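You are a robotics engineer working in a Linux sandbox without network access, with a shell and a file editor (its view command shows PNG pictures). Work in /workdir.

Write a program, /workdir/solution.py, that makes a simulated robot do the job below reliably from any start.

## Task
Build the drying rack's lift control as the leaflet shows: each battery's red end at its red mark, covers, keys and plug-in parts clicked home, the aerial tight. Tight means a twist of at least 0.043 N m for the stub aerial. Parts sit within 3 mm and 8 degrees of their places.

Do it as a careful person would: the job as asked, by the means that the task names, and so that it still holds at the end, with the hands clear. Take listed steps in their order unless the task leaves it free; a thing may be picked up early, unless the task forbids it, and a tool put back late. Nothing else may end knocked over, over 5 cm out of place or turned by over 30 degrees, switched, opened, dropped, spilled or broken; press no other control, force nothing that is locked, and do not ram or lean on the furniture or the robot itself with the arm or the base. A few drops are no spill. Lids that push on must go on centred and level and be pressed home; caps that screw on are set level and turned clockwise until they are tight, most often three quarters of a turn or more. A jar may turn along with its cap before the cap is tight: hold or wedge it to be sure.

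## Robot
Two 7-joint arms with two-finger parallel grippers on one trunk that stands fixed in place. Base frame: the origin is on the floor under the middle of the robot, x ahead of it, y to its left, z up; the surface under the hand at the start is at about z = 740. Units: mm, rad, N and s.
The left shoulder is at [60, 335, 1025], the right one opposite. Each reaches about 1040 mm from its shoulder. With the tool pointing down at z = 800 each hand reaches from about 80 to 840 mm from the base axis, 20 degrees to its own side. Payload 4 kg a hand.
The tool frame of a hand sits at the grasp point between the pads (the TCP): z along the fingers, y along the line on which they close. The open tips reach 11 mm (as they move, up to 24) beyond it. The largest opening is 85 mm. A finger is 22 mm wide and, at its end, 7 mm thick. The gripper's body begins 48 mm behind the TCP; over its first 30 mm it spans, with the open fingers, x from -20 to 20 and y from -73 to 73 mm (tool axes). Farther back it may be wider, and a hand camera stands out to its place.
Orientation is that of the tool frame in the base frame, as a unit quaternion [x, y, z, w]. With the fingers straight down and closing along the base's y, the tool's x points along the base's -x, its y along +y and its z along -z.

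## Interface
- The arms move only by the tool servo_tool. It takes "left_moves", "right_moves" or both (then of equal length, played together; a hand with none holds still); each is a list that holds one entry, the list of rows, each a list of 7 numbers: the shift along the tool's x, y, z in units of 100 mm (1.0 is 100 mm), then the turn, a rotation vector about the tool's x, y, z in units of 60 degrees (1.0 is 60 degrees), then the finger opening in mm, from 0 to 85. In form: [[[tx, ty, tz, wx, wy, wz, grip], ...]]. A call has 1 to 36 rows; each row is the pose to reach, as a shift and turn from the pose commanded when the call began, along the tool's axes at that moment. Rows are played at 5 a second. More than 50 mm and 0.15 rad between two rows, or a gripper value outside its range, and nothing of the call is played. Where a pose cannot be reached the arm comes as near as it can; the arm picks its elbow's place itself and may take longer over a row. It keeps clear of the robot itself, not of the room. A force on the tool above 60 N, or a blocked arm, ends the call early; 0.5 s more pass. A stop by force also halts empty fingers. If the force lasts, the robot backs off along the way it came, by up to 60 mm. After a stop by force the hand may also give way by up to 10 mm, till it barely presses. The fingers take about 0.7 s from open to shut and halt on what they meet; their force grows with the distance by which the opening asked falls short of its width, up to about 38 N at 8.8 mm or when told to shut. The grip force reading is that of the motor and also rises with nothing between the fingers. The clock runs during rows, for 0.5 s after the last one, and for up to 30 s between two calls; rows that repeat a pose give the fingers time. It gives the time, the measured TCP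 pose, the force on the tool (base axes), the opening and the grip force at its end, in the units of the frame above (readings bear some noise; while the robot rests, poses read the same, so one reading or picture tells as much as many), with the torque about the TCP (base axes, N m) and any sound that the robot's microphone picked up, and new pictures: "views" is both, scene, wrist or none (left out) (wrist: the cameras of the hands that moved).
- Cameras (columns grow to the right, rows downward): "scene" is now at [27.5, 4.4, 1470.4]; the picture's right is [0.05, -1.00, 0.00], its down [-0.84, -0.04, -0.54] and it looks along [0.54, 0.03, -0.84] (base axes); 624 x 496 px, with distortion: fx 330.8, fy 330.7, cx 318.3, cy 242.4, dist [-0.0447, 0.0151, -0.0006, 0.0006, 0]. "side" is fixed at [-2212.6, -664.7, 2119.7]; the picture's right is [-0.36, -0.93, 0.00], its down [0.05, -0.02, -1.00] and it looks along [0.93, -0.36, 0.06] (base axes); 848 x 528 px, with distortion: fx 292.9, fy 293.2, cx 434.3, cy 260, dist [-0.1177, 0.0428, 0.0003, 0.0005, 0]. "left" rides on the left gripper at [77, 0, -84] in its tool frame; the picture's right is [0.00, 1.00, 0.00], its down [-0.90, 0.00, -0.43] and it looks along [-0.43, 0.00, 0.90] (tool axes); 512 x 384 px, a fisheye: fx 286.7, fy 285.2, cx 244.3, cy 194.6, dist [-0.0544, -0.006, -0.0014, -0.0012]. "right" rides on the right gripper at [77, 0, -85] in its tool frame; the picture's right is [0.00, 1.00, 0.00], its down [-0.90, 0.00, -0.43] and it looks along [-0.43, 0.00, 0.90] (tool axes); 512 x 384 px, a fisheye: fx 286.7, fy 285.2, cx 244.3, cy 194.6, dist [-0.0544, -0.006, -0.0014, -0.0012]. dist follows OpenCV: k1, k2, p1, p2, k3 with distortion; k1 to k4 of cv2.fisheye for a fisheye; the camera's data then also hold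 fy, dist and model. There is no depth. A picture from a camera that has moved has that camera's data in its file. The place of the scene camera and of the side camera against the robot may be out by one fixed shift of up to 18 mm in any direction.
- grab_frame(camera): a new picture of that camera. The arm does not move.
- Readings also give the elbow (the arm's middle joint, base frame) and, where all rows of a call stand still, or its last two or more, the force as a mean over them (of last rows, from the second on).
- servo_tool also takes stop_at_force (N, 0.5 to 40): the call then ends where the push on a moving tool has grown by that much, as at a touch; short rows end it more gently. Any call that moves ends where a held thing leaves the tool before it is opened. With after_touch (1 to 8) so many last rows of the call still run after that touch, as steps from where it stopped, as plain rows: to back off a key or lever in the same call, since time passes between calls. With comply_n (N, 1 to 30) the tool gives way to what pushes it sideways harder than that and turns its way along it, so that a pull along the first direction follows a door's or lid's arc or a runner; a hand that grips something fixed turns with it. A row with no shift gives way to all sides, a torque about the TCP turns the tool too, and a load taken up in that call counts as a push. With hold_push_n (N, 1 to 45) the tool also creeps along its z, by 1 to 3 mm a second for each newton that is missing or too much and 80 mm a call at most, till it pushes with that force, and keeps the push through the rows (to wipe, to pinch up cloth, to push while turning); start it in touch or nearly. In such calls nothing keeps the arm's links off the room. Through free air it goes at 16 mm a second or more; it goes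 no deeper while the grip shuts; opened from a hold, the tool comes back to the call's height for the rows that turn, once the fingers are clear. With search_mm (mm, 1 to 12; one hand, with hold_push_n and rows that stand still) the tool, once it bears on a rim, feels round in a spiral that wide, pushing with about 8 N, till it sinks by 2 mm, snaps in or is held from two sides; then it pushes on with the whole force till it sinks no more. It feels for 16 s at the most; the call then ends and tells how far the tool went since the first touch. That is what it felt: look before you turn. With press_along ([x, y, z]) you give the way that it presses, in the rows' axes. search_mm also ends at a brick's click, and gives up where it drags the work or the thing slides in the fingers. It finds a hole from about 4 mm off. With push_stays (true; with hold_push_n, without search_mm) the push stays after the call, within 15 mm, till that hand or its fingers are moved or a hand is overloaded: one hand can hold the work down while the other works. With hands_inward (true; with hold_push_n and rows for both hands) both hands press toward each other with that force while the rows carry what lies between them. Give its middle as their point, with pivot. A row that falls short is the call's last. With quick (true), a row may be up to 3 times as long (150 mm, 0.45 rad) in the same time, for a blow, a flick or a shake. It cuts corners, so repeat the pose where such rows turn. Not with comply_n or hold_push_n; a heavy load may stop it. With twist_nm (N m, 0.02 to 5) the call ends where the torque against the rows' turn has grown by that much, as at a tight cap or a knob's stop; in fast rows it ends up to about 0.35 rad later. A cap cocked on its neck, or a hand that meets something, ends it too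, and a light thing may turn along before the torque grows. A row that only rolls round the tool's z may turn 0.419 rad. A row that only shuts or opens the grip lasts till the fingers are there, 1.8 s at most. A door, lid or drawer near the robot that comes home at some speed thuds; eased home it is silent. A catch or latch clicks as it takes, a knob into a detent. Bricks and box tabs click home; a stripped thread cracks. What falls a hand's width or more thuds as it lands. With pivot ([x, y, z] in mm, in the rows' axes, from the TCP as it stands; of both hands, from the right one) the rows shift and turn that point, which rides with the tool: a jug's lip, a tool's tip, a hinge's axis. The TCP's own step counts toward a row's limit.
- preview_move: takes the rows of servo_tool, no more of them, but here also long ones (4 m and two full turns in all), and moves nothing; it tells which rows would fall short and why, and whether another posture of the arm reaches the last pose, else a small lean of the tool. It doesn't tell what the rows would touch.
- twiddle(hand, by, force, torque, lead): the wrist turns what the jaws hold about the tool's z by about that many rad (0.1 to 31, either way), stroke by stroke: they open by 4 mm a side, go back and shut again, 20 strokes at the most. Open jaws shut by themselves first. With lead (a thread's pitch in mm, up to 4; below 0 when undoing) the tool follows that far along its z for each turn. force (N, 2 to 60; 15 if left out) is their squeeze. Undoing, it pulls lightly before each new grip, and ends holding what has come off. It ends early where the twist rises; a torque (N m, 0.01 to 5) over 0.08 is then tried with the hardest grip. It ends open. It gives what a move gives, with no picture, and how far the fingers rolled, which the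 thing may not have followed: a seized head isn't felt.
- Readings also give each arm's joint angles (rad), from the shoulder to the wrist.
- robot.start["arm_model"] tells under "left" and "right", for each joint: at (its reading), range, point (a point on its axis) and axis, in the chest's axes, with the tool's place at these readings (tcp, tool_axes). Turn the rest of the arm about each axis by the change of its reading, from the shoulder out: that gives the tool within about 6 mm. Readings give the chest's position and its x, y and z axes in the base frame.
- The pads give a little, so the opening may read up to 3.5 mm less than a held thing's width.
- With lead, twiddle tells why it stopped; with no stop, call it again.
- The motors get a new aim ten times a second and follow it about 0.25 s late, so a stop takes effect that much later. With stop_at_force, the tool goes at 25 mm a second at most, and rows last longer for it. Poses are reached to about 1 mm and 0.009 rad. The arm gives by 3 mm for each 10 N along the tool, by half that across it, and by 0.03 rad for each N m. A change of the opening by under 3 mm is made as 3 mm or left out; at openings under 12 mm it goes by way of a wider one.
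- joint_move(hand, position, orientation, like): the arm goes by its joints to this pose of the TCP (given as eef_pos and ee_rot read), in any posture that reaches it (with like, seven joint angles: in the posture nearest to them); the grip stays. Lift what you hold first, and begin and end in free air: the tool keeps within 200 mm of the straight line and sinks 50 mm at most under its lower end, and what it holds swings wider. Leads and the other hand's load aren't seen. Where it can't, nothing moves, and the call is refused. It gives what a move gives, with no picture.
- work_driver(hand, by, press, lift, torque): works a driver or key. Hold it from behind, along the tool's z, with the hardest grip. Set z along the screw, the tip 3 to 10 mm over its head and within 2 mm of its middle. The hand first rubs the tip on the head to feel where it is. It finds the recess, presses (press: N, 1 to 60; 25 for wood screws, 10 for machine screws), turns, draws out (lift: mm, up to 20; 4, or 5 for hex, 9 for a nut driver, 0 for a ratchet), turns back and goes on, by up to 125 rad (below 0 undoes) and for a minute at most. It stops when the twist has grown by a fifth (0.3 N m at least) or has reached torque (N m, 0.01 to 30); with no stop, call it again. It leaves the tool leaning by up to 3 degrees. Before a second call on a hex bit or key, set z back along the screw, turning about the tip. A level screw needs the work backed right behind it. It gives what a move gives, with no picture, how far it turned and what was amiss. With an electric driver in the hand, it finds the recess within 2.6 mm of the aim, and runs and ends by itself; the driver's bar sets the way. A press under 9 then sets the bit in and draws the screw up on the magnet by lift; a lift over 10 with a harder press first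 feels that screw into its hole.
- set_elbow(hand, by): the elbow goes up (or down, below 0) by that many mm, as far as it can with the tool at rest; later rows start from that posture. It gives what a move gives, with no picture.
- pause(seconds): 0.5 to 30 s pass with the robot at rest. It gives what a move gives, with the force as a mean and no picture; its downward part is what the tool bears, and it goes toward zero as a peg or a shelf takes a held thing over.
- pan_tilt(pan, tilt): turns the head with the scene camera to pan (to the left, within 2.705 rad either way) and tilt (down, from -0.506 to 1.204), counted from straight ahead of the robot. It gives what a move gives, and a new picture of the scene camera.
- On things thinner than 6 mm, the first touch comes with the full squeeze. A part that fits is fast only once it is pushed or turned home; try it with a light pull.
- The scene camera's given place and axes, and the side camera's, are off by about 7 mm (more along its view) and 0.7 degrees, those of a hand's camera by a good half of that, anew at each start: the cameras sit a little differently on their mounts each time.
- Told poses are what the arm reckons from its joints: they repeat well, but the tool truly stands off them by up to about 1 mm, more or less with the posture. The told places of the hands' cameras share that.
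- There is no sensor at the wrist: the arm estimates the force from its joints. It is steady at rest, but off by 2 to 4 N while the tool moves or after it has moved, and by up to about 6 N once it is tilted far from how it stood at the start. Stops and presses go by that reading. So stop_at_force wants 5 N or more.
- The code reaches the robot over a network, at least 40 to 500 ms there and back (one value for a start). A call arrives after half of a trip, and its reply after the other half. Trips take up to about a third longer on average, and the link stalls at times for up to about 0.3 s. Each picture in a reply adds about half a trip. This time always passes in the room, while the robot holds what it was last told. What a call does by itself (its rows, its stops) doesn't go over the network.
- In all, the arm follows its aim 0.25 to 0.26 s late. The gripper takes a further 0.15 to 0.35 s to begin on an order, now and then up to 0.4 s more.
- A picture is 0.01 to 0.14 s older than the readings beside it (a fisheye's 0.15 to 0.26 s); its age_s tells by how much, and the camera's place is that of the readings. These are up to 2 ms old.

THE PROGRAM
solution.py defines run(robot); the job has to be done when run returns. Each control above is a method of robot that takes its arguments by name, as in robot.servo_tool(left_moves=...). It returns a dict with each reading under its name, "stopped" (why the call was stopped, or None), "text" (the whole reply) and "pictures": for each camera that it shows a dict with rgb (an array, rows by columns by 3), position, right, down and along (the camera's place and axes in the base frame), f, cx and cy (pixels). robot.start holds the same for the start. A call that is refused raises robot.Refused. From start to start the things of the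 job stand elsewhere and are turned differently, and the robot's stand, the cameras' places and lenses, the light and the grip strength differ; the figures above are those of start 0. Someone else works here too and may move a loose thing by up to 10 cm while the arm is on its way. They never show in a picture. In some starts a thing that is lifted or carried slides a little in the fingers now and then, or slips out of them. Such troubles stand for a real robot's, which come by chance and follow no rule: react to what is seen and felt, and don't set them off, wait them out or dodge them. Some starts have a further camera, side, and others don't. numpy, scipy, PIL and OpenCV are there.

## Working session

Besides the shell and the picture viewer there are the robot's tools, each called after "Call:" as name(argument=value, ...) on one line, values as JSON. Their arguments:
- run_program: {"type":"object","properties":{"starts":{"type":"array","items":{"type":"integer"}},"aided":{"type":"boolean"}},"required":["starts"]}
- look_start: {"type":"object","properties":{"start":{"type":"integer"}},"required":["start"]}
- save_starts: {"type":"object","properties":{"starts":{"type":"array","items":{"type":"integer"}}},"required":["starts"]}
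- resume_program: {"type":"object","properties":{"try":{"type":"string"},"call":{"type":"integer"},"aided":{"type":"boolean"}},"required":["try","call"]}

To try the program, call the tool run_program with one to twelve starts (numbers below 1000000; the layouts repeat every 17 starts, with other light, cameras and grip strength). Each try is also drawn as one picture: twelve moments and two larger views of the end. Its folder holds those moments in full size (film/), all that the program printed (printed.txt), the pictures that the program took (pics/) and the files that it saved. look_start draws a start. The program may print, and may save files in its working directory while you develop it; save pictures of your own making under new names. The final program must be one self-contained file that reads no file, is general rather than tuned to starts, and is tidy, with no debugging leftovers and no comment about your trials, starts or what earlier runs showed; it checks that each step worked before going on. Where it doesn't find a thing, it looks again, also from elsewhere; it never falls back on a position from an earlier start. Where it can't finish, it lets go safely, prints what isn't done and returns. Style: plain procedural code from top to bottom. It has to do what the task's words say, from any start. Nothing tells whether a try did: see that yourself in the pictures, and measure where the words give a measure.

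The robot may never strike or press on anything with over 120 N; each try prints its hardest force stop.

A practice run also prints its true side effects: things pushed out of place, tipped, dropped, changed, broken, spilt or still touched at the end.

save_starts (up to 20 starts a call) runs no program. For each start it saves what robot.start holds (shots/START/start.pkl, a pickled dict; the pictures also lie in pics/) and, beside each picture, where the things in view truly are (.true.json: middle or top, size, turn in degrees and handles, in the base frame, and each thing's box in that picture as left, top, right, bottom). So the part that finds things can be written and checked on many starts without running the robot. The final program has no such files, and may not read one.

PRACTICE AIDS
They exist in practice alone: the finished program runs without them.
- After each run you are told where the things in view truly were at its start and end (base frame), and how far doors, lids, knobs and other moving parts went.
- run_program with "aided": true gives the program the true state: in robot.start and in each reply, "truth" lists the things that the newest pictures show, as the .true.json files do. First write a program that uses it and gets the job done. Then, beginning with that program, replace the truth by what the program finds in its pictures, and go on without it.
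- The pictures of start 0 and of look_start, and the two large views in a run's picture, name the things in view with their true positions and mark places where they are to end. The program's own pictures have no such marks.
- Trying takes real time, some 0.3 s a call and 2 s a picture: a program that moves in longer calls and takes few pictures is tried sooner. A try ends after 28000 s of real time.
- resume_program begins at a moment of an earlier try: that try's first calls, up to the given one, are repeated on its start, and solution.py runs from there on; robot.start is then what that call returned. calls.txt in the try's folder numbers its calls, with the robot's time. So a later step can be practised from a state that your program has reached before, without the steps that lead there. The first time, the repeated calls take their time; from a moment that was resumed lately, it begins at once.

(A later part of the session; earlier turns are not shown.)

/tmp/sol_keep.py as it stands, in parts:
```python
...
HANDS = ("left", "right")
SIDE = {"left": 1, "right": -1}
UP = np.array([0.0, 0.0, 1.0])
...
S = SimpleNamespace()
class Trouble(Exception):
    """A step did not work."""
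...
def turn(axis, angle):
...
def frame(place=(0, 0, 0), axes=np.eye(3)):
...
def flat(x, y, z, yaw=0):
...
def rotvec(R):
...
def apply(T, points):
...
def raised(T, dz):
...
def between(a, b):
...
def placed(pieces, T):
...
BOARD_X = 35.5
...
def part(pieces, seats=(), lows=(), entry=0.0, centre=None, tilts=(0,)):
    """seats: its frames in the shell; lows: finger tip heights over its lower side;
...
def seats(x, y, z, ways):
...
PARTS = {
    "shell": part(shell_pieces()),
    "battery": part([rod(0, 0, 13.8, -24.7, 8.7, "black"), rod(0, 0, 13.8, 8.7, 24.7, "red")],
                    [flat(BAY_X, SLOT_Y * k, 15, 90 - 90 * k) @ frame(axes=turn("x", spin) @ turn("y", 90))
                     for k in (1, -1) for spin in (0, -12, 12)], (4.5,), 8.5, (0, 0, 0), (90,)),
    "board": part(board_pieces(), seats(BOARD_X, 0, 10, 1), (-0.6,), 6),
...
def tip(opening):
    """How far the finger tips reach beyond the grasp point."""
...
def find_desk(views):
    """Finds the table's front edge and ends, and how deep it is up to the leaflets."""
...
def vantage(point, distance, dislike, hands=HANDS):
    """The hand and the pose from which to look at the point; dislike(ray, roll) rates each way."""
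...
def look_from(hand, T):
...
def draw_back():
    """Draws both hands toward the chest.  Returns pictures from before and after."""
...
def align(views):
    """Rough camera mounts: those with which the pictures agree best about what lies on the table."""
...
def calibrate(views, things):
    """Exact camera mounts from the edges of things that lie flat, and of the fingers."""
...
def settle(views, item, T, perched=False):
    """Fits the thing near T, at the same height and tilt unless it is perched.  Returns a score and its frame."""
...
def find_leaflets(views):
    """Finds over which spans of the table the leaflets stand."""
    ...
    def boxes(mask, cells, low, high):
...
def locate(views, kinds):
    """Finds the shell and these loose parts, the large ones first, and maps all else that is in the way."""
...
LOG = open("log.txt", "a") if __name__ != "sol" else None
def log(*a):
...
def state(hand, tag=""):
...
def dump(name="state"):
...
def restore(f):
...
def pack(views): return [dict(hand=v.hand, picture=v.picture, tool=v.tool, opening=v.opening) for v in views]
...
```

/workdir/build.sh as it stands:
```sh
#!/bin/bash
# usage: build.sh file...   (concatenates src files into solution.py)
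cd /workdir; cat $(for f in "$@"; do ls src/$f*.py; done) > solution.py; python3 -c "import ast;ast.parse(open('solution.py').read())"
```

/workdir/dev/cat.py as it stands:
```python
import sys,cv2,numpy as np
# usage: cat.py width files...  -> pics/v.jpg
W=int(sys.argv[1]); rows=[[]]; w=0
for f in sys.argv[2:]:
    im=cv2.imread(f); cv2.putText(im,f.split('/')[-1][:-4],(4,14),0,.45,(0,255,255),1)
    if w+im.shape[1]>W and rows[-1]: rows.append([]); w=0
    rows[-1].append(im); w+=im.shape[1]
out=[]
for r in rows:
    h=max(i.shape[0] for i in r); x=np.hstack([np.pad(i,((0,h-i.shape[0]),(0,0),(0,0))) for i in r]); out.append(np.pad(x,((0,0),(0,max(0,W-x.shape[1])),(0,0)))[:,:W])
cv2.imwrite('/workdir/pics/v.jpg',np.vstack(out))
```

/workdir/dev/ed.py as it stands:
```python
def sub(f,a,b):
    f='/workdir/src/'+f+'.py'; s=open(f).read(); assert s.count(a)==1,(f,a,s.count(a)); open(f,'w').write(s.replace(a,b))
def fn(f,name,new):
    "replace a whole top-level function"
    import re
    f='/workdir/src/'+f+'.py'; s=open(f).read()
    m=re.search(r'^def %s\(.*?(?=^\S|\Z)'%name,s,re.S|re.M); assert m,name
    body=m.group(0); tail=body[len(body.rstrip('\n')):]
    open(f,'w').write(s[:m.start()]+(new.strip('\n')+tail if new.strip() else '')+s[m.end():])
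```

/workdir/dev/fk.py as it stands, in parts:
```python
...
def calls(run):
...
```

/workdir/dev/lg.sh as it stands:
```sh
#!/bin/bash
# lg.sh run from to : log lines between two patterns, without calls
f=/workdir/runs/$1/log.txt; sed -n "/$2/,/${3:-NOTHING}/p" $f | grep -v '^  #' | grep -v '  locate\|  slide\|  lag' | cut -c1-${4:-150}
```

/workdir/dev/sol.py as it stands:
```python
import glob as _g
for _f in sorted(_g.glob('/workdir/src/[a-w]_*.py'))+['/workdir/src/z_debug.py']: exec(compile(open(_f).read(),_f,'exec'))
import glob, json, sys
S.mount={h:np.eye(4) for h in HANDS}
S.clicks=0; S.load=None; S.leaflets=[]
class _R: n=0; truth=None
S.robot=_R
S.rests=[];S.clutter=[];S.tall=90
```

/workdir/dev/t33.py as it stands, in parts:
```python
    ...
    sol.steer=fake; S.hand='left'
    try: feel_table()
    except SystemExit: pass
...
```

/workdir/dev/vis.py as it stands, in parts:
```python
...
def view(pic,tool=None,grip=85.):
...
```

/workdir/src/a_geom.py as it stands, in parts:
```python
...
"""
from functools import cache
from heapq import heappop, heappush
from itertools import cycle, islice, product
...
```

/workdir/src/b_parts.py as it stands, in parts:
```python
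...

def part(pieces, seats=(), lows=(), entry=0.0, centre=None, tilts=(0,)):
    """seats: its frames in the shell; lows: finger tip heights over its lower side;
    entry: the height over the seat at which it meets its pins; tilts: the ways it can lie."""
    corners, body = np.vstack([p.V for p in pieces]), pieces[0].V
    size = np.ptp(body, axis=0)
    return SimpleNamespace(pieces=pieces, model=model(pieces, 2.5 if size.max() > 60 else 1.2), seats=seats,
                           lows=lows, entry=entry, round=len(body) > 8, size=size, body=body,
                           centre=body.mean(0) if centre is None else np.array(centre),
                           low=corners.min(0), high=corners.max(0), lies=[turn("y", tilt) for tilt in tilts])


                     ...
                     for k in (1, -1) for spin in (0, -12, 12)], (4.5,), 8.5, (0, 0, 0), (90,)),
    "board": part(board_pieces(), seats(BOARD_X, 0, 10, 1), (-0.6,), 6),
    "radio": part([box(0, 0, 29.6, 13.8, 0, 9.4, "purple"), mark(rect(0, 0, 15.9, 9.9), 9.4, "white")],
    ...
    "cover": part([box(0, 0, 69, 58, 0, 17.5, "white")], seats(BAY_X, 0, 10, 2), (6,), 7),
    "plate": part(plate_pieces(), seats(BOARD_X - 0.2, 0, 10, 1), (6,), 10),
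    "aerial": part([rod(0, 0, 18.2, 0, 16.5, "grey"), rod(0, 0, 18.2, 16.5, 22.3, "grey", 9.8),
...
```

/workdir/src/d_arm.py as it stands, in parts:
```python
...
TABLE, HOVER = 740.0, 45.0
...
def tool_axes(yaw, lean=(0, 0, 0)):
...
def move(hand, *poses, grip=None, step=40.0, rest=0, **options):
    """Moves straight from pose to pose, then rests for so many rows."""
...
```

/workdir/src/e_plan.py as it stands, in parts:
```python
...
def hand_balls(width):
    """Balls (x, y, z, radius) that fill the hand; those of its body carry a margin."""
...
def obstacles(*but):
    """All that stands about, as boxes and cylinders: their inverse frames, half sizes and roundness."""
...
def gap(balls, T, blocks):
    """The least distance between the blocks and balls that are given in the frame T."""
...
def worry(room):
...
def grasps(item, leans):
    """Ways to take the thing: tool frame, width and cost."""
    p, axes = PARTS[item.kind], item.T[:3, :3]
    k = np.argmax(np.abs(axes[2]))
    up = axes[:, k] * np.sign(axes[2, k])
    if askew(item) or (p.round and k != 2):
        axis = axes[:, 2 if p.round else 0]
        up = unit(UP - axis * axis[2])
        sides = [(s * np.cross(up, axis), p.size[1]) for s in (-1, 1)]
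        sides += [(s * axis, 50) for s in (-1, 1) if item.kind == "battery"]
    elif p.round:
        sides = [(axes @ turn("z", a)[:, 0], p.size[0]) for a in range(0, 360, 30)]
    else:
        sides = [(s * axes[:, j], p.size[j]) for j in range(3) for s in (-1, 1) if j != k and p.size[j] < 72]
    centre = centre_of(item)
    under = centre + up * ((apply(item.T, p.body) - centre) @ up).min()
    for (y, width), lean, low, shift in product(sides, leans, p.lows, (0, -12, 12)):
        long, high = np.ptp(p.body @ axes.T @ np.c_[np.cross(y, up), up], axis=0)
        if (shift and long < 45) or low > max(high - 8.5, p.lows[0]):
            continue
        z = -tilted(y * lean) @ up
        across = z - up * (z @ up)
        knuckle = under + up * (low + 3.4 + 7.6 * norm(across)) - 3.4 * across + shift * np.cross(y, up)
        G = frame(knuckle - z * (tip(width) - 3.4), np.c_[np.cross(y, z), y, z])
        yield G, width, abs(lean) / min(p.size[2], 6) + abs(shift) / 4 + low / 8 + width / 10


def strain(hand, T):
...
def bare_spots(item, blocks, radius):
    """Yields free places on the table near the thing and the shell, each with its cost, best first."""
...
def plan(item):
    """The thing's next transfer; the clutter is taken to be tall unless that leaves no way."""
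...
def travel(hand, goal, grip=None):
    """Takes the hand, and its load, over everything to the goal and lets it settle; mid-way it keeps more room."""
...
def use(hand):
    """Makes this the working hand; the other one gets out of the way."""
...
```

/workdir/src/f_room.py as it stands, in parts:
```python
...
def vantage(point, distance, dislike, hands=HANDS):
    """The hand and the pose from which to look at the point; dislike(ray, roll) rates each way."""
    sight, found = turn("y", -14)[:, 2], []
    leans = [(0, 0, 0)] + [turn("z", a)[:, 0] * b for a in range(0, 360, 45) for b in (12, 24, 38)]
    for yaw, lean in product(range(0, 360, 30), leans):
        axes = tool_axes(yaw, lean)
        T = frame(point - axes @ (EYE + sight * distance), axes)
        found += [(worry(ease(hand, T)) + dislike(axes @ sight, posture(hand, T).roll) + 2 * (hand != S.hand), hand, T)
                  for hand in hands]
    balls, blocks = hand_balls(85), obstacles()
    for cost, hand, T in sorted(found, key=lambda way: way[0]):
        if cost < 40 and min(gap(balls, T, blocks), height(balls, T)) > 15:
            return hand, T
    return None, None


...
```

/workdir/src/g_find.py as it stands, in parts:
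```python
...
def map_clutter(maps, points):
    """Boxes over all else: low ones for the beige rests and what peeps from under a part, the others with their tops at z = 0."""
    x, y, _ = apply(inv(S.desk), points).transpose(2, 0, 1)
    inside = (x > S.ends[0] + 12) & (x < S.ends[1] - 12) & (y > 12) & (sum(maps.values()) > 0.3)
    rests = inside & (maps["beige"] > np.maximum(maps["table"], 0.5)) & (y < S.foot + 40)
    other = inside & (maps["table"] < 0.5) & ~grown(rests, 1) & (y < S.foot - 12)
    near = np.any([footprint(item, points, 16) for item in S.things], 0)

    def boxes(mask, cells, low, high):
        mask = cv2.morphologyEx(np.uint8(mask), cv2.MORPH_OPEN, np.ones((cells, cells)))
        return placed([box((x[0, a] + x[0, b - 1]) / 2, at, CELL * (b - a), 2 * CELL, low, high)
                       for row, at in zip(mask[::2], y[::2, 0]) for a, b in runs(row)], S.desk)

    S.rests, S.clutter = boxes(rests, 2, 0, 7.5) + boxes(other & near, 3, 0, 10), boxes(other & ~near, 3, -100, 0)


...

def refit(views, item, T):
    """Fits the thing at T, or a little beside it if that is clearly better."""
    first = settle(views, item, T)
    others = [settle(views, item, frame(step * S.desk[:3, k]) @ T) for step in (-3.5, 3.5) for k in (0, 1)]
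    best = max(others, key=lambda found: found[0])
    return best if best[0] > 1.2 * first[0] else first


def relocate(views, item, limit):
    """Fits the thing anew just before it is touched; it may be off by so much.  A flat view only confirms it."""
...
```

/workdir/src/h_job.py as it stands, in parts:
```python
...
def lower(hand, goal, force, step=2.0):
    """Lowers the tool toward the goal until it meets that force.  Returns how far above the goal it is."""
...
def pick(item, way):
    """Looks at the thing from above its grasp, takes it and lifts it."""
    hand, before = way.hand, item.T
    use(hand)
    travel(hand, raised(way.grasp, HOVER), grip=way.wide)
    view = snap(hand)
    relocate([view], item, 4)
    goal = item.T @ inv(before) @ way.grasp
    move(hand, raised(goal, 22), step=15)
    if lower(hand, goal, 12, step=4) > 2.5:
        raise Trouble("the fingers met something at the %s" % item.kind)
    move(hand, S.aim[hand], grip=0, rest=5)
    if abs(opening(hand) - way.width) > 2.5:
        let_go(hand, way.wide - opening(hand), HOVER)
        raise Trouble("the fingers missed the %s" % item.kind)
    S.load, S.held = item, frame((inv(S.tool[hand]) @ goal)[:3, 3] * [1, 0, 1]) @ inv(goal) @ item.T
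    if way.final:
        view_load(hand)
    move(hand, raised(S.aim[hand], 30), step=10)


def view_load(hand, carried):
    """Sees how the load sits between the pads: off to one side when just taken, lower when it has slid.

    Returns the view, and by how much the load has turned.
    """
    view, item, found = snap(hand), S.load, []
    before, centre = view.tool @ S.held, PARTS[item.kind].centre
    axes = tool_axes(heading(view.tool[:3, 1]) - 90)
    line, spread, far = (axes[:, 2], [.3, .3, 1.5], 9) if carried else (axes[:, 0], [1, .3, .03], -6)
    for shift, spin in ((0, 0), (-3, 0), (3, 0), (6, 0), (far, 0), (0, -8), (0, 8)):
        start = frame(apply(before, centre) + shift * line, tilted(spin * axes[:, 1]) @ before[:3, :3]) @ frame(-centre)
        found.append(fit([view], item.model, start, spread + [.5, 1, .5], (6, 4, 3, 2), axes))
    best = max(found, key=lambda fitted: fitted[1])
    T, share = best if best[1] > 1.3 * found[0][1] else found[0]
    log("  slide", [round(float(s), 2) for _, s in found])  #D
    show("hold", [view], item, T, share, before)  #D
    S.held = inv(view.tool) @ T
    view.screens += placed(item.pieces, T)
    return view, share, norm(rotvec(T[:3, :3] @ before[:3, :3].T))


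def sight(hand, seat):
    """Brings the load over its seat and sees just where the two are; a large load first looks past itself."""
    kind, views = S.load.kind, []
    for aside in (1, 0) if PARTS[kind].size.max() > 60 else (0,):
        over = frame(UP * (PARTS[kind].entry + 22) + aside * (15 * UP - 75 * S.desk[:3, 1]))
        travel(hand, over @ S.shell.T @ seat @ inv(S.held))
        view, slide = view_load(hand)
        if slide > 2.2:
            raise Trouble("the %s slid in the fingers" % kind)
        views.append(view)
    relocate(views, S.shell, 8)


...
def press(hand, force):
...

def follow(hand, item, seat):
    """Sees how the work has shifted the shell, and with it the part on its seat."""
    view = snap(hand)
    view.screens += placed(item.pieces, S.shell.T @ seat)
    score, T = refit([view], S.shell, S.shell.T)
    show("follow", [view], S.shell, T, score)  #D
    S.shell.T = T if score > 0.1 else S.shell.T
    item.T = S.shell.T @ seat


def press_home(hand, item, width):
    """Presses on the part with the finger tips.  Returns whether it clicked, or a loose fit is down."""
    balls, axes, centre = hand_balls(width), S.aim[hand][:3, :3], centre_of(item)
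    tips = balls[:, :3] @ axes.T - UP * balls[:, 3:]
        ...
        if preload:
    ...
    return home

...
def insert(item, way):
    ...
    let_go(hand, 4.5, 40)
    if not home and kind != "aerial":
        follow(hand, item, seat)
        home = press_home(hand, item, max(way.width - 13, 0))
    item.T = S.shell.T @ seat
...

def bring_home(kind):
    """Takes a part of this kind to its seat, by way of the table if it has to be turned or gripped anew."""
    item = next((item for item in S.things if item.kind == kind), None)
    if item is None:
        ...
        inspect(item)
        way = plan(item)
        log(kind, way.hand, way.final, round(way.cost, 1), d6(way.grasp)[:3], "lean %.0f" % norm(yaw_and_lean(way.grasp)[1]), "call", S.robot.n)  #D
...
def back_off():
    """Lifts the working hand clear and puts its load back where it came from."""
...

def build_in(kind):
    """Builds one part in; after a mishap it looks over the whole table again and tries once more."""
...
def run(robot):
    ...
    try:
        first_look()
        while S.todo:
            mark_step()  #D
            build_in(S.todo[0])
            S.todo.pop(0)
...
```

```bash
cd /workdir/dev; export OMP_NUM_THREADS=1 OPENBLAS_NUM_THREADS=1; python3 - <<'EOF'
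from ed import *
sub('h_job','''    """Sees how the load sits between the pads: off to one side when just taken, lower when it has slid.

    Returns the view, and by how much the load has turned.
    """
''','''    """Sees how the load sits between the pads: off to one side when just taken, lower when it has slid."""
''')
sub('h_job','''    S.held = inv(view.tool) @ T
    view.screens += placed(item.pieces, T)
    return view, share, norm(rotvec(T[:3, :3] @ before[:3, :3].T))
''','''    if not carried:
        item.share = share
    elif share < 0.55 * item.share:
        raise Trouble("the %s has shifted in the fingers" % item.kind)
    S.held = inv(view.tool) @ T
    view.screens += placed(item.pieces, T)
    return view
''')
sub('h_job','''        view_load(hand)
    move(hand, raised(S.aim[hand], 30)''','''        view_load(hand, False)
    move(hand, raised(S.aim[hand], 30)''')
sub('h_job','''        view, slide = view_load(hand)
        if slide > 2.2:
            raise Trouble("the %s slid in the fingers" % kind)
        views.append(view)
''','''        views.append(view_load(hand, True))
''')
fn('h_job','press_home','''
def press_home(hand, item):
    """Presses on the part with the shut finger tips.  Returns whether it clicked, or a loose fit is down."""
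    balls, axes, p = hand_balls(0), S.aim[hand][:3, :3], PARTS[item.kind]
    tips = balls[:, :3] @ axes.T - UP * balls[:, 3:]
    top = np.r_[apply(item.T, p.centre + [0, p.aside, 0])[:2], apply(item.T, p.body)[:, 2].max()]
    goal = frame(top - tips[tips[:, 2] < tips[:, 2].min() + 0.5].mean(0), axes)
    move(hand, S.aim[hand], grip=0, rest=3)
    move(hand, raised(goal, 12), step=8)
    for preload, force in ((0, 25), (0, 38), (5, 40)):
        if preload:
            move(hand, raised(S.aim[hand], -preload), step=2, rest=1)
        press(hand, force)
        above = S.tool[hand][2, 3] - goal[2, 3]
        log("  thumb", item.kind, force, S.tool[hand][:3, 3] - goal[:3, 3], S.clicks)  #D
        home = S.clicks or (item.kind in ("battery", "board") and -3 < above < 1.5)
        if home or above < -3:
            break
    move(hand, raised(goal, 35), step=12)
    return home
''')
sub('h_job','press_home(hand, item, max(way.width - 13, 0))','press_home(hand, item)')
sub('b_parts','''def part(pieces, seats=(), lows=(), entry=0.0, centre=None, tilts=(0,)):
    """seats: its frames in the shell; lows: finger tip heights over its lower side;
    entry: the height over the seat at which it meets its pins; tilts: the ways it can lie."""''','''def part(pieces, seats=(), lows=(), entry=0.0, centre=None, tilts=(0,), aside=0.0):
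    """seats: its frames in the shell; lows: finger tip heights over its lower side;
    entry: the height over the seat at which it meets its pins; tilts: the ways it can lie;
    aside: how far from its middle, along y, there is room to press on it."""''')
sub('b_parts','lows=lows, entry=entry, round','lows=lows, entry=entry, aside=aside, round')
sub('b_parts','seats(BOARD_X, 0, 10, 1), (-0.6,), 6)','seats(BOARD_X, 0, 10, 1), (-0.6,), 6, aside=2)')
sub('b_parts','(6,), 10),','(6,), 10, aside=6),')
sub('e_plan','p.lows, (0, -12, 12)):','p.lows, (0, -12, 12, -23, 23, -34, 34)):')
sub('e_plan','if (shift and long < 45) or low','if abs(shift) > max(long / 2 - 12, 0) * (0.7 if item.kind == "board" else 0.3 if long > 80 else 1) or low')
sub('g_find','boxes(rests, 2, 0, 7.5)','boxes(rests, 2, 0, 8)')
EOF
grep -n "abs(shift)" ../src/e_plan.py; dev=1; cd ..; dev/lg.sh 032_start4 "STEP wheel" "STEP green" | grep -v travel; ls runs/032_start4/*relocate_shell.jpg | tail -8
```

```text
88:        if abs(shift) > max(long / 2 - 12, 0) * (0.7 if item.kind == "board" else 0.3 if long > 80 else 1) or low > max(high - 8.5, p.lows[0]):
94:        yield G, width, abs(lean) / min(p.size[2], 6) + abs(shift) / 4 + low / 8 + width / 10
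STEP wheel 372
  inspect wheel 0.35 shift [-0.28  0.72 -0.  ] turn [-0.   -0.   87.49] z 0.0 ERR [ 0.1 -0.5 -0.1] tilt 0
  dimple wheel 0.12 -0.01
wheel right True 2.5 [ 694.14 -109.48  767.95] lean 0 call 376
  relocate wheel 0.55 shift [ 0.29 -1.13 -0.  ] turn [-0.   -0.   -0.43] z 0.0 ERR [ 0.4 -1.6 -0.1] tilt 0
  hold wheel 0.48 shift [-0.24 -0.22 -0.  ] turn [ 0.07  0.05 -0.01] z 0.0 ERR [ 0.8 -1.6 -1.1] tilt 0
  hold wheel 0.66 shift [-0.14  0.29  0.  ] turn [-0.14  2.07  0.01] z 57.2 ERR [ 0.2  0.5 -0.9] tilt 0
  relocate shell 0.05 shift [-2.16  1.98 -0.  ] turn [-0.   -0.   -0.68] z 0.4 ERR [-1.5  1.   0.6] tilt 0
TROUBLE the shell is not where it was
  inspect wheel 0.36 shift [-0.12 -0.44 -0.01] turn [-0.    0.   -2.14] z 0.0 ERR [-0.2 -1.3 -0.1] tilt 0
  dimple wheel 0.12 0.03
wheel right True 2.5 [ 693.78 -110.28  767.93] lean 0 call 444
  relocate wheel 0.55 shift [ 0.32 -0.13 -0.  ] turn [-0.   -0.    1.64] z 0.0 ERR [ 0.1 -1.4 -0.1] tilt 0
  hold wheel 0.46 shift [-0.15 -0.24 -0.  ] turn [0.02 0.14 0.  ] z 0.0 ERR [-0.2 -1.7 -1.1] tilt 0
  hold wheel 0.60 shift [-0.31  0.06  0.  ] turn [-0.12 -0.17  0.01] z 56.8 ERR [-1.3 -0.9 -0.3] tilt 0
  relocate shell 0.54 shift [-0.73  0.09  0.02] turn [-0.    0.   -0.01] z 0.1 ERR [-0.8 -0.3  0.3] tilt 0
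  engage wheel [0. 0.] [0.29 0.27 1.52] 0
  press wheel [0.69 0.67 1.42] 0
  follow shell 0.56 shift [0.71 0.17 0.  ] turn [-0.01 -0.    0.15] z 0.1 ERR [-1.1 -0.2  0.3] tilt 0
  thumb wheel 25 [1.35 0.02 2.07] 1
STEP green 462
runs/032_start4/244_relocate_shell.jpg
runs/032_start4/271_relocate_shell.jpg
runs/032_start4/334_relocate_shell.jpg
runs/032_start4/386_relocate_shell.jpg
runs/032_start4/453_relocate_shell.jpg
runs/032_start4/526_relocate_shell.jpg
runs/032_start4/583_relocate_shell.jpg
runs/032_start4/598_relocate_shell.jpg
```

```bash
cd /workdir/dev; export OMP_NUM_THREADS=1 OPENBLAS_NUM_THREADS=1; python3 - <<'EOF'
from ed import *
sub('e_plan','if abs(shift) > max(long / 2 - 12, 0) * (0.7 if item.kind == "board" else 0.3 if long > 80 else 1) or low','if abs(shift) > long / 3.5 or low')
EOF
cd ../runs/032_start4; python3 ../../dev/cat.py 1200 386_relocate_shell.jpg 453_relocate_shell.jpg 334_relocate_shell.jpg; cd ../..; dev/lg.sh 032_start4 "STEP aerial" "STEP wheel" | grep "follow\|relocate shell" | tail -4; cat dev/t21.py | head -20
```

```text
  follow shell 0.48 shift [-0.05 -0.12  0.01] turn [ 0.    0.   -0.08] z 0.3 ERR [-0.3 -0.3  0.5] tilt 0
  follow shell 0.45 shift [ 0.35 -0.45  0.03] turn [-0.   -0.   -0.03] z 0.3 ERR [0.1 0.2 0.5] tilt 0
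  follow shell 0.42 shift [-0.99 -0.01  0.02] turn [ 0.   -0.   -0.09] z 0.4 ERR [0.1 0.2 0.5] tilt 0
  follow shell 0.69 shift [-0.4  -0.24  0.03] turn [-0.  -0.  -0.2] z 0.4 ERR [-0.3 -0.   0.6] tilt 0
from sol import *
import os
def load(f):
    d=pickle.load(open(f,'rb')); S.mount=d['mount']; S.tint=d['tint']; S.table=d['table']; S.robot.truth=d['truth']
    st=pickle.load(open(os.path.dirname(f)+'/state00.pkl','rb')); S.desk=st['desk']
    views=unpack(d['views'])
    for v,s in zip(views,d['screens']): v.screens=s
    item=thing(d['kind'],d['before'])
    if d['kind']=='shell':
        for kind,y in d['taken']:
            item.pieces=item.pieces+placed(PARTS[kind].pieces,next(s for s in PARTS[kind].seats if s[1,3]==y))
        item.model=model(item.pieces,2.5)
    return d,views,item
if __name__=='__main__':
  for f in sys.argv[1:]:
    d,views,item=load(f); t0=time.time()
    a,Ta=settle(views,item,item.T); b,Tb=refit(views,item)
    print(f[-32:],'%.2f'%a,true_error(item,Ta),'%.2f'%heading(Ta[:,0]),'| %.2f'%b,true_error(item,Tb),'%.2f'%heading(Tb[:,0]),'%.1fs'%(time.time()-t0))
```

View /workdir/pics/v.jpg

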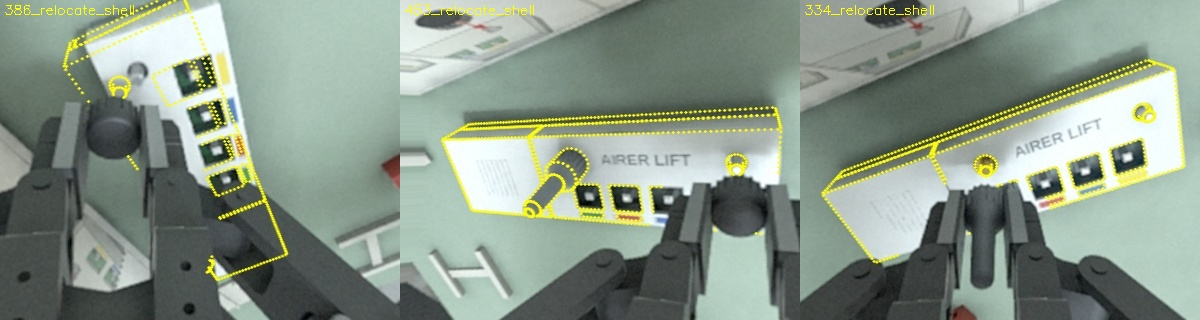

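```bash
cd /workdir/dev; export OMP_NUM_THREADS=1 OPENBLAS_NUM_THREADS=1; python3 - <<'EOF'
from ed import *
sub('a_geom','from functools import cache\n','from contextlib import suppress\nfrom functools import cache\n')
fn('e_plan','plan','''
def warily(search, *args):
    """What the search finds; the clutter is taken to be tall unless that leaves no way."""
    for tall in (90, 45, 15):
        S.tall = tall
        found = search(*args)
        if found:
            return found
    raise Trouble("there is no room for the hands")
''')
sub('h_job','way = plan(item)','way = warily(next_move, item)')
sub('f_room','''    sight, found = turn("y", -14)[:, 2], []
''','''    sight, found, S.tall = turn("y", -14)[:, 2], [], 90
''')
fn('f_room','tour','''
def tour(attempt):
    """Pictures from above, all along the table; the wrist's roll changes from one to the next, the places with each attempt."""
    xs = np.arange(S.ends[0] + 70 + 40 * (attempt // 2 % 3), S.ends[1], 125)
    stations = [(x, S.foot * (0.42, 0.68)[k % 2], 0) for k, x in enumerate(xs, attempt)]
    stations = apply(S.desk, np.array([(S.ends[0] + 40, S.foot * 0.85, 0)] + stations))
    views = []
    for hand in sorted(HANDS, key=lambda hand: hand != S.hand):
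        for point, wish in zip(stations, cycle((250, 110))):
            _, T = vantage(point, 270, lambda ray, roll: between(ray, -UP) ** 2 / 25 + abs(roll - wish) / 8, [hand])
            if T is not None and SIDE[hand] * T[1, 3] > -130:
                with suppress(Trouble):
                    views.append(look_from(hand, T))
    return views
''')
fn('g_find','feel_table','''
def touch_spot():
    """A hand, and the pose in which its shut tips touch the table at a bare spot near the shell."""
    blocks, balls = obstacles(), hand_balls(0)
    ways = [(strain(hand, T) + worry(gap(balls, T, blocks) - 10) + cost + (hand != S.hand), hand, T)
            for spot, cost in islice(bare_spots(S.shell, blocks, 12), 15) for hand in HANDS
            for T in (frame(spot + UP * tip(0), tool_axes(yaw)) for yaw in range(0, 360, 45))]
    return min((way for way in ways if way[0] < np.inf), key=lambda way: way[0], default=())[1:]


def feel_table():
    """Checks the table's height by touch, which is good to 2 mm."""
    hand, T = warily(touch_spot)
    use(hand)
    travel(hand, raised(T, 14), grip=0)
    higher = lower(hand, raised(T, -25), 10, step=1.5) - 25
    log("table", hand, S.table + higher)  #D
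    S.table += higher if abs(higher) > 2 else 0
    move(hand, raised(T, HOVER), step=12)
''')
fn('g_find','first_look','''
def first_look(first, attempt):
    """Finds the table, calibrates the cameras on the large parts and then finds all the parts."""
    find_desk(first)
    views = tour(attempt)
    align(views)
    locate(views, ("plate", "cover"))
    if LOG: pickle.dump(dict(first=pack(first), views=pack(views), truths=[S.robot.start.get("truth") or []] + S.robot.truths, reply={k: v for k, v in S.reply.items() if k != "pictures"}), open("survey.pkl", "wb"))  #D
    feel_table()
    calibrate(views, S.things)
    find_desk(first + views)
    find_leaflets(views)
    locate(views, S.todo)
''')
fn('g_find','refit','''
def refit(views, item, T):
    """Fits the thing at T, or a little beside it if that is clearly better.  The shell may have turned with the aerial."""
    first = settle(views, item, T)
    guesses = [frame(step * S.desk[:3, k]) @ T for step in (-3.5, 3.5) for k in (0, 1)]
    guesses += [T @ flat(0, 0, 0, yaw) for yaw in (4, -4, -8, -12, -16) if item is S.shell and first[0] < 0.3]
    best = max((settle(views, item, guess) for guess in guesses), key=lambda found: found[0])
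    return best if best[0] > 1.2 * first[0] else first
''')
sub('h_job','''    if not home and kind != "aerial":
        follow(hand, item, seat)
''','''    follow(hand, item, seat)
    if not home and kind != "aerial":
''')
fn('h_job','build_in','''
def persist(step, subject):
    """Takes a step; after a mishap it backs off and takes it again."""
    for attempt in range(8):
        try:
            if attempt:
                back_off()
            return step(subject, attempt)
        except Trouble as trouble:
            print("Trying again, as %s." % trouble)
            log("TROUBLE", trouble)  #D
    raise Trouble("eight attempts have failed")
''')
sub('h_job','''def bring_home(kind):
    """Takes a part of this kind to its seat, by way of the table if it has to be turned or gripped anew."""
''','''def bring_home(kind, attempt):
    """Takes a part of this kind to its seat, by way of the table if it has to be turned or gripped anew."""
    if attempt:
        locate(tour(attempt), S.todo)
''')
sub('h_job','''        first_look()
''','''        persist(first_look, draw_back())
''')
sub('h_job','build_in(S.todo[0])','persist(bring_home, S.todo[0])')
EOF
sed -i 's/\bplan(\([a-z]*\))/warily(next_move,\1)/' t18.py t32.py t35.py; grep -n "tour()\|first_look" t*.py | head -5; grep -n "S.hand" ../src/d_arm.py ../src/h_job.py
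```

```text
../src/d_arm.py:76:        if S.load and hand == S.hand and (opening(hand) < 6 or "left the tool" in (reply["stopped"] or "")):
../src/d_arm.py:125:    S.tint, S.hand, S.load, S.held = {}, None, None, None
../src/h_job.py:223:    hand = S.hand
../src/h_job.py:256:        park(S.hand)
```

```bash
cd /workdir/dev; export OMP_NUM_THREADS=1 OPENBLAS_NUM_THREADS=1; python3 - <<'EOF'
from ed import *
sub('g_find','''    find_desk(first)
    views = tour(attempt)''','''    find_desk(first)
    use("left")
    views = tour(attempt)''')
sub('f_room','''                    views.append(look_from(hand, T))
    return views
''','''                    views.append(look_from(hand, T))
    if len(views) < 3:
        raise Trouble("the table cannot be looked over")
    return views
''')
EOF
cat > t33.py <<'EOF'
from sol import *
import sol
for r in sys.argv[1:]:
    restore('../runs/%s/state.pkl'%r); S.hand='left'
    hand,T=warily(touch_spot); print(r,hand,T[:3,3],S.tall)
EOF
python3 t33.py 032_start7 032_start8; cd ..; ./build.sh a_ b_ c_ d_ e_ f_ g_ h_ z_
```

```text
032_start7 right [514.7  -77.85 764.23] 90
032_start8 right [ 706.23 -245.65  764.23] 90
```

Call:
run_program(starts=[9], aided=true)

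```text
start 9: the program ran to its end; ended at 1949 s after 632 calls; force stops 0; side effects: none; picture: runs/034_start9/film.png
truly, at the start (base frame, mm): control back shell middle [633.0, 166.0, 748.0], turned -45.0 degrees; battery middle [496.0, 306.0, 751.0], turned -27.0 degrees; battery middle [516.0, 346.0, 751.0], turned -27.0 degrees; circuit board middle [385.0, 233.0, 759.0], turned -115.0 degrees; radio module middle [608.0, 282.0, 745.0], turned -33.0 degrees; buzzer middle [722.0, 185.0, 745.0], turned -68.0 degrees; control face plate middle [518.0, 102.0, 749.0], turned 119.0 degrees; battery cover middle [795.0, 67.0, 749.0], turned -136.0 degrees; dimmer wheel middle [734.0, -61.0, 747.0], turned 112.0 degrees; stub aerial middle [635.0, -18.0, 748.0], turned 110.0 degrees; green key cap middle [665.0, -105.0, 748.0], turned -65.0 degrees; red key cap middle [660.0, 234.0, 748.0], turned -44.0 degrees; blue key cap middle [747.0, -191.0, 748.0], turned 143.0 degrees; yellow key cap middle [721.0, 54.0, 748.0], turned -131.0 degrees; control leaflet middle [749.0, 282.0, 887.0], turned -45.0 degrees; battery rest middle [506.0, 326.0, 743.0], turned -27.0 degrees
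truly, at the end (base frame, mm): control back shell middle [638.0, 166.0, 748.0], turned -47.0 degrees; circuit board middle [662.0, 140.0, 763.0], turned -47.0 degrees; control face plate middle [662.0, 141.0, 759.0], turned -47.0 degrees; battery cover middle [593.0, 214.0, 759.0], turned -46.0 degrees; dimmer wheel middle [704.0, 115.0, 776.0], turned -173.0 degrees; green key cap middle [629.0, 159.0, 769.0], turned 134.0 degrees; red key cap middle [646.0, 141.0, 769.0], turned 43.0 degrees; blue key cap middle [662.0, 124.0, 769.0], turned 43.0 degrees; yellow key cap middle [679.0, 106.0, 769.0], turned 133.0 degrees; battery rest middle [506.0, 326.0, 743.0], turned -27.0 degrees; control leaflet middle [749.0, 282.0, 887.0], turned -45.0 degrees
Trying again, as the battery slipped out.
Trying again, as the green slipped out.
Trying again, as the green slipped out.
Trying again, as the yellow slipped out.
The lift control is built.
calls 632 clock 1948.5 cpu 130
```

View /workdir/runs/034_start9/film.png

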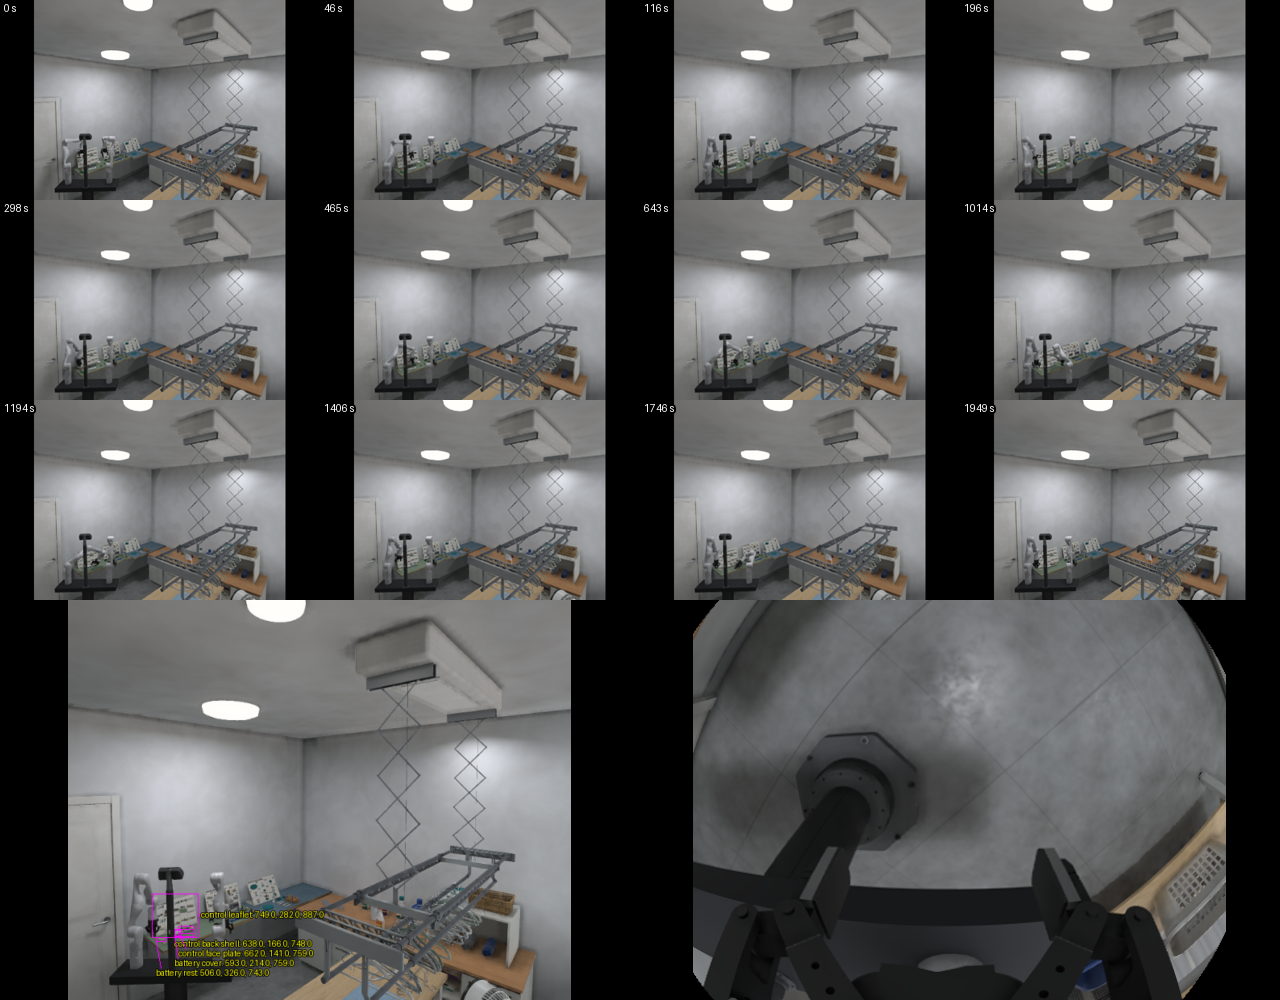

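```bash
cd /workdir; f=runs/034_start9/log.txt; grep -B4 "TROUBLE.*slipped" $f | grep -v "  slide" | sed 's/ el \[.*\] q \[[^]]*\]//' | cut -c1-130; dev/lg.sh 034_start9 "STEP aerial" "STEP wheel" | grep -v "travel" | tail -9; grep twidd $f | tail -3 | sed 's/ el \[.*\] q \[[^]]*\]//' | cut -c1-330
```

```text
  #50 servo l 4  [494.3, 306.1, 804.0] F [-0.8, 1.5, 1.3] g 12.3
  travel 0 0 0.2
  #51 set_e l  {'hand': 'left', 'by': 100} [494.6, 306.2, 803.1] F [-2.5, 2.5, 1.1] g 0.0 left hand out of reach, approached as fa
  #52 servo l 12  [494.8, 306.2, 804.1] F [-0.8, -0.1, 0.4] g 0.0 stopped in row 1 (left hand): the held thing left the tool; the 
TROUBLE the battery slipped out
--
  #336 servo r 6  [671.5, -116.4, 767.5] F [-2.0, 0.3, -0.2] g 16.1
  #337 servo r 4  [671.2, -116.4, 797.7] F [-2.0, 1.5, 2.1] g 16.1
  travel 0 55 3.7
  #338 servo r 36  [600.5, -31.2, 852.7] F [-3.0, 0.1, 0.5] g 0.0 heard: thud stopped in row 20 (right hand): the held thing left 
TROUBLE the green slipped out
--
  #390 servo l 6  [503.2, 89.6, 767.1] F [-1.2, -1.5, 0.9] g 16.1
  #391 servo l 4  [503.5, 89.8, 797.8] F [-0.3, -0.3, 0.6] g 16.1
  travel 0 0 0.1
  #392 servo l 33  [508.3, 91.3, 796.9] F [0.8, 1.4, 2.1] g 0.0 stopped in row 6 (left hand): the held thing left the tool; the co
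TROUBLE the green slipped out
--
  #448 servo l 4  [709.4, 40.7, 796.3] F [3.0, 3.3, 2.0] g 16.1
  travel 0 25 3.8
  #449 set_e l  {'hand': 'left', 'by': 100} [709.9, 41.0, 796.3] F [1.4, 1.3, 3.7] g 16.1 left hand out of reach, approached as fa
  #450 servo l 32  [544.2, 75.1, 822.2] F [-0.7, 0.6, 3.9] g 0.0 stopped in row 23 (left hand): the held thing left the tool; the 
TROUBLE the yellow slipped out
  engage aerial [0. 0.] [0.49 0.28 3.77] 0
  follow shell 0.44 shift [ 0.65  1.06 -0.01] turn [ 0.01 -0.   -0.47] z -0.1 ERR [0.2 0.5 0.4] tilt 0
  follow shell 0.44 shift [-0.39 -0.04 -0.  ] turn [ 0.01 -0.   -0.15] z -0.1 ERR [-0.2  0.5  0.4] tilt 0
  follow shell 0.44 shift [ 0.28  0.12 -0.  ] turn [ 0.01 -0.01 -0.18] z -0.1 ERR [0.  0.6 0.4] tilt 0
  follow shell 0.43 shift [-0.28  0.13 -0.01] turn [ 0.01 -0.    0.03] z -0.1 ERR [-0.2  0.7  0.4] tilt 0
  follow shell 0.50 shift [ 0.03 -0.13 -0.01] turn [ 0.01 -0.01 -0.02] z -0.1 ERR [-0.2  0.6  0.4] tilt 0
  follow shell 0.51 shift [-1.06 -0.63  0.02] turn [-0.   -0.   -0.95] z -0.1 ERR [-0.3 -0.   0.4] tilt 0
  follow shell 0.53 shift [ 0.84  1.17 -0.02] turn [-0.   -0.    0.35] z -0.1 ERR [-0.4  0.1  0.4] tilt 0
STEP wheel 307
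  #298 twidd l  {'hand': 'left', 'by': 3.1415926535897936, 'force': 20, 'torque': 0.05, 'lead': 1.5} [642.1, 178.2, 797.4] F [-2.3, 0.9, 2.1] g 28.4 fingers rolled: 3.142 strokes: 2
  #301 twidd l  {'hand': 'left', 'by': 3.1415926535897936, 'force': 20, 'torque': 0.05, 'lead': 1.5} [641.0, 177.7, 796.3] F [-3.0, 1.6, 2.1] g 27.9 fingers rolled: 2.513 strokes: 3 stopped: the twist at the wrist rose to the torque asked for
  #304 twidd l  {'hand': 'left', 'by': 0.5, 'force': 20, 'torque': 0.075, 'lead': 1.5} [641.3, 178.0, 797.9] F [-0.6, 0.0, 0.9] g 28.4 fingers rolled: 0.035 strokes: 2 stopped: the twist at the wrist rose to the torque asked for
```

```bash
cd /workdir; for r in 032_start4 032_start5 032_start6 032_start7 032_start8 032_start9 034_start9 029_start1 029_start2 029_start3 031_start2; do echo $r $(stat -c %y runs/$r/log.txt | cut -c12-19) $(stat -c %y runs/$r/film.png | cut -c12-19) $(tail -1 runs/$r/log.txt); done; python3 - <<'EOF'
import re,collections
L=[l.split() for l in open('/workdir/runs/034_start9/calls.txt') if l[0].isdigit()]
t=[0]+[float(l[1]) for l in L]; tot=collections.Counter(); n=collections.Counter()
for k,l in enumerate(L): tot[l[3]]+=t[k+1]-t[k]; n[l[3]]+=1
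print({k:(n[k],round(v)) for k,v in tot.items()})
for m in re.finditer(r'STEP (\w+) (\d+)',open('/workdir/runs/034_start9/log.txt').read()): print(m[1],t[int(m[2])],end='; ')
EOF
nproc; head -3 runs/034_start9/calls.txt
```

```text
032_start4 12:04:57 00:00:00 calls 636 clock 1614.8 cpu 86
032_start5 11:45:37 00:00:00 calls 205 clock 419.1 cpu 34
032_start6 12:09:44 00:00:00 calls 853 clock 2075.2 cpu 142
032_start7 11:40:54 00:00:00 calls 55 clock 132.8 cpu 12
032_start8 11:41:21 00:00:00 calls 53 clock 132.6 cpu 11
032_start9 11:57:07 00:00:00 calls 387 clock 1156.9 cpu 98
034_start9 12:50:42 00:00:00 calls 632 clock 1948.5 cpu 130
029_start1 10:43:03 00:00:00 calls 941 clock 2530.4 cpu 197
029_start2 10:52:25 00:00:00 calls 809 clock 2094.8 cpu 183
029_start3 10:38:09 00:00:00 calls 779 clock 2155.4 cpu 154
031_start2 11:36:32 00:00:00 calls 688 clock 1542.1 cpu 103
{'servo_tool': (423, 1745), 'grab_frame': (179, 71), 'set_elbow': (23, 54), 'twiddle': (7, 78)}
battery 128.8; battery 333.8; board 401.6; buzzer 466.0; radio 530.8; cover 588.9; plate 638.2; aerial 700.5; wheel 945.9; green 999.5; yellow 1356.4; red 1646.9; blue 1820.7; 2
1 2.5 s servo_tool
2 2.9 s grab_frame
3 4.8 s servo_tool
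```

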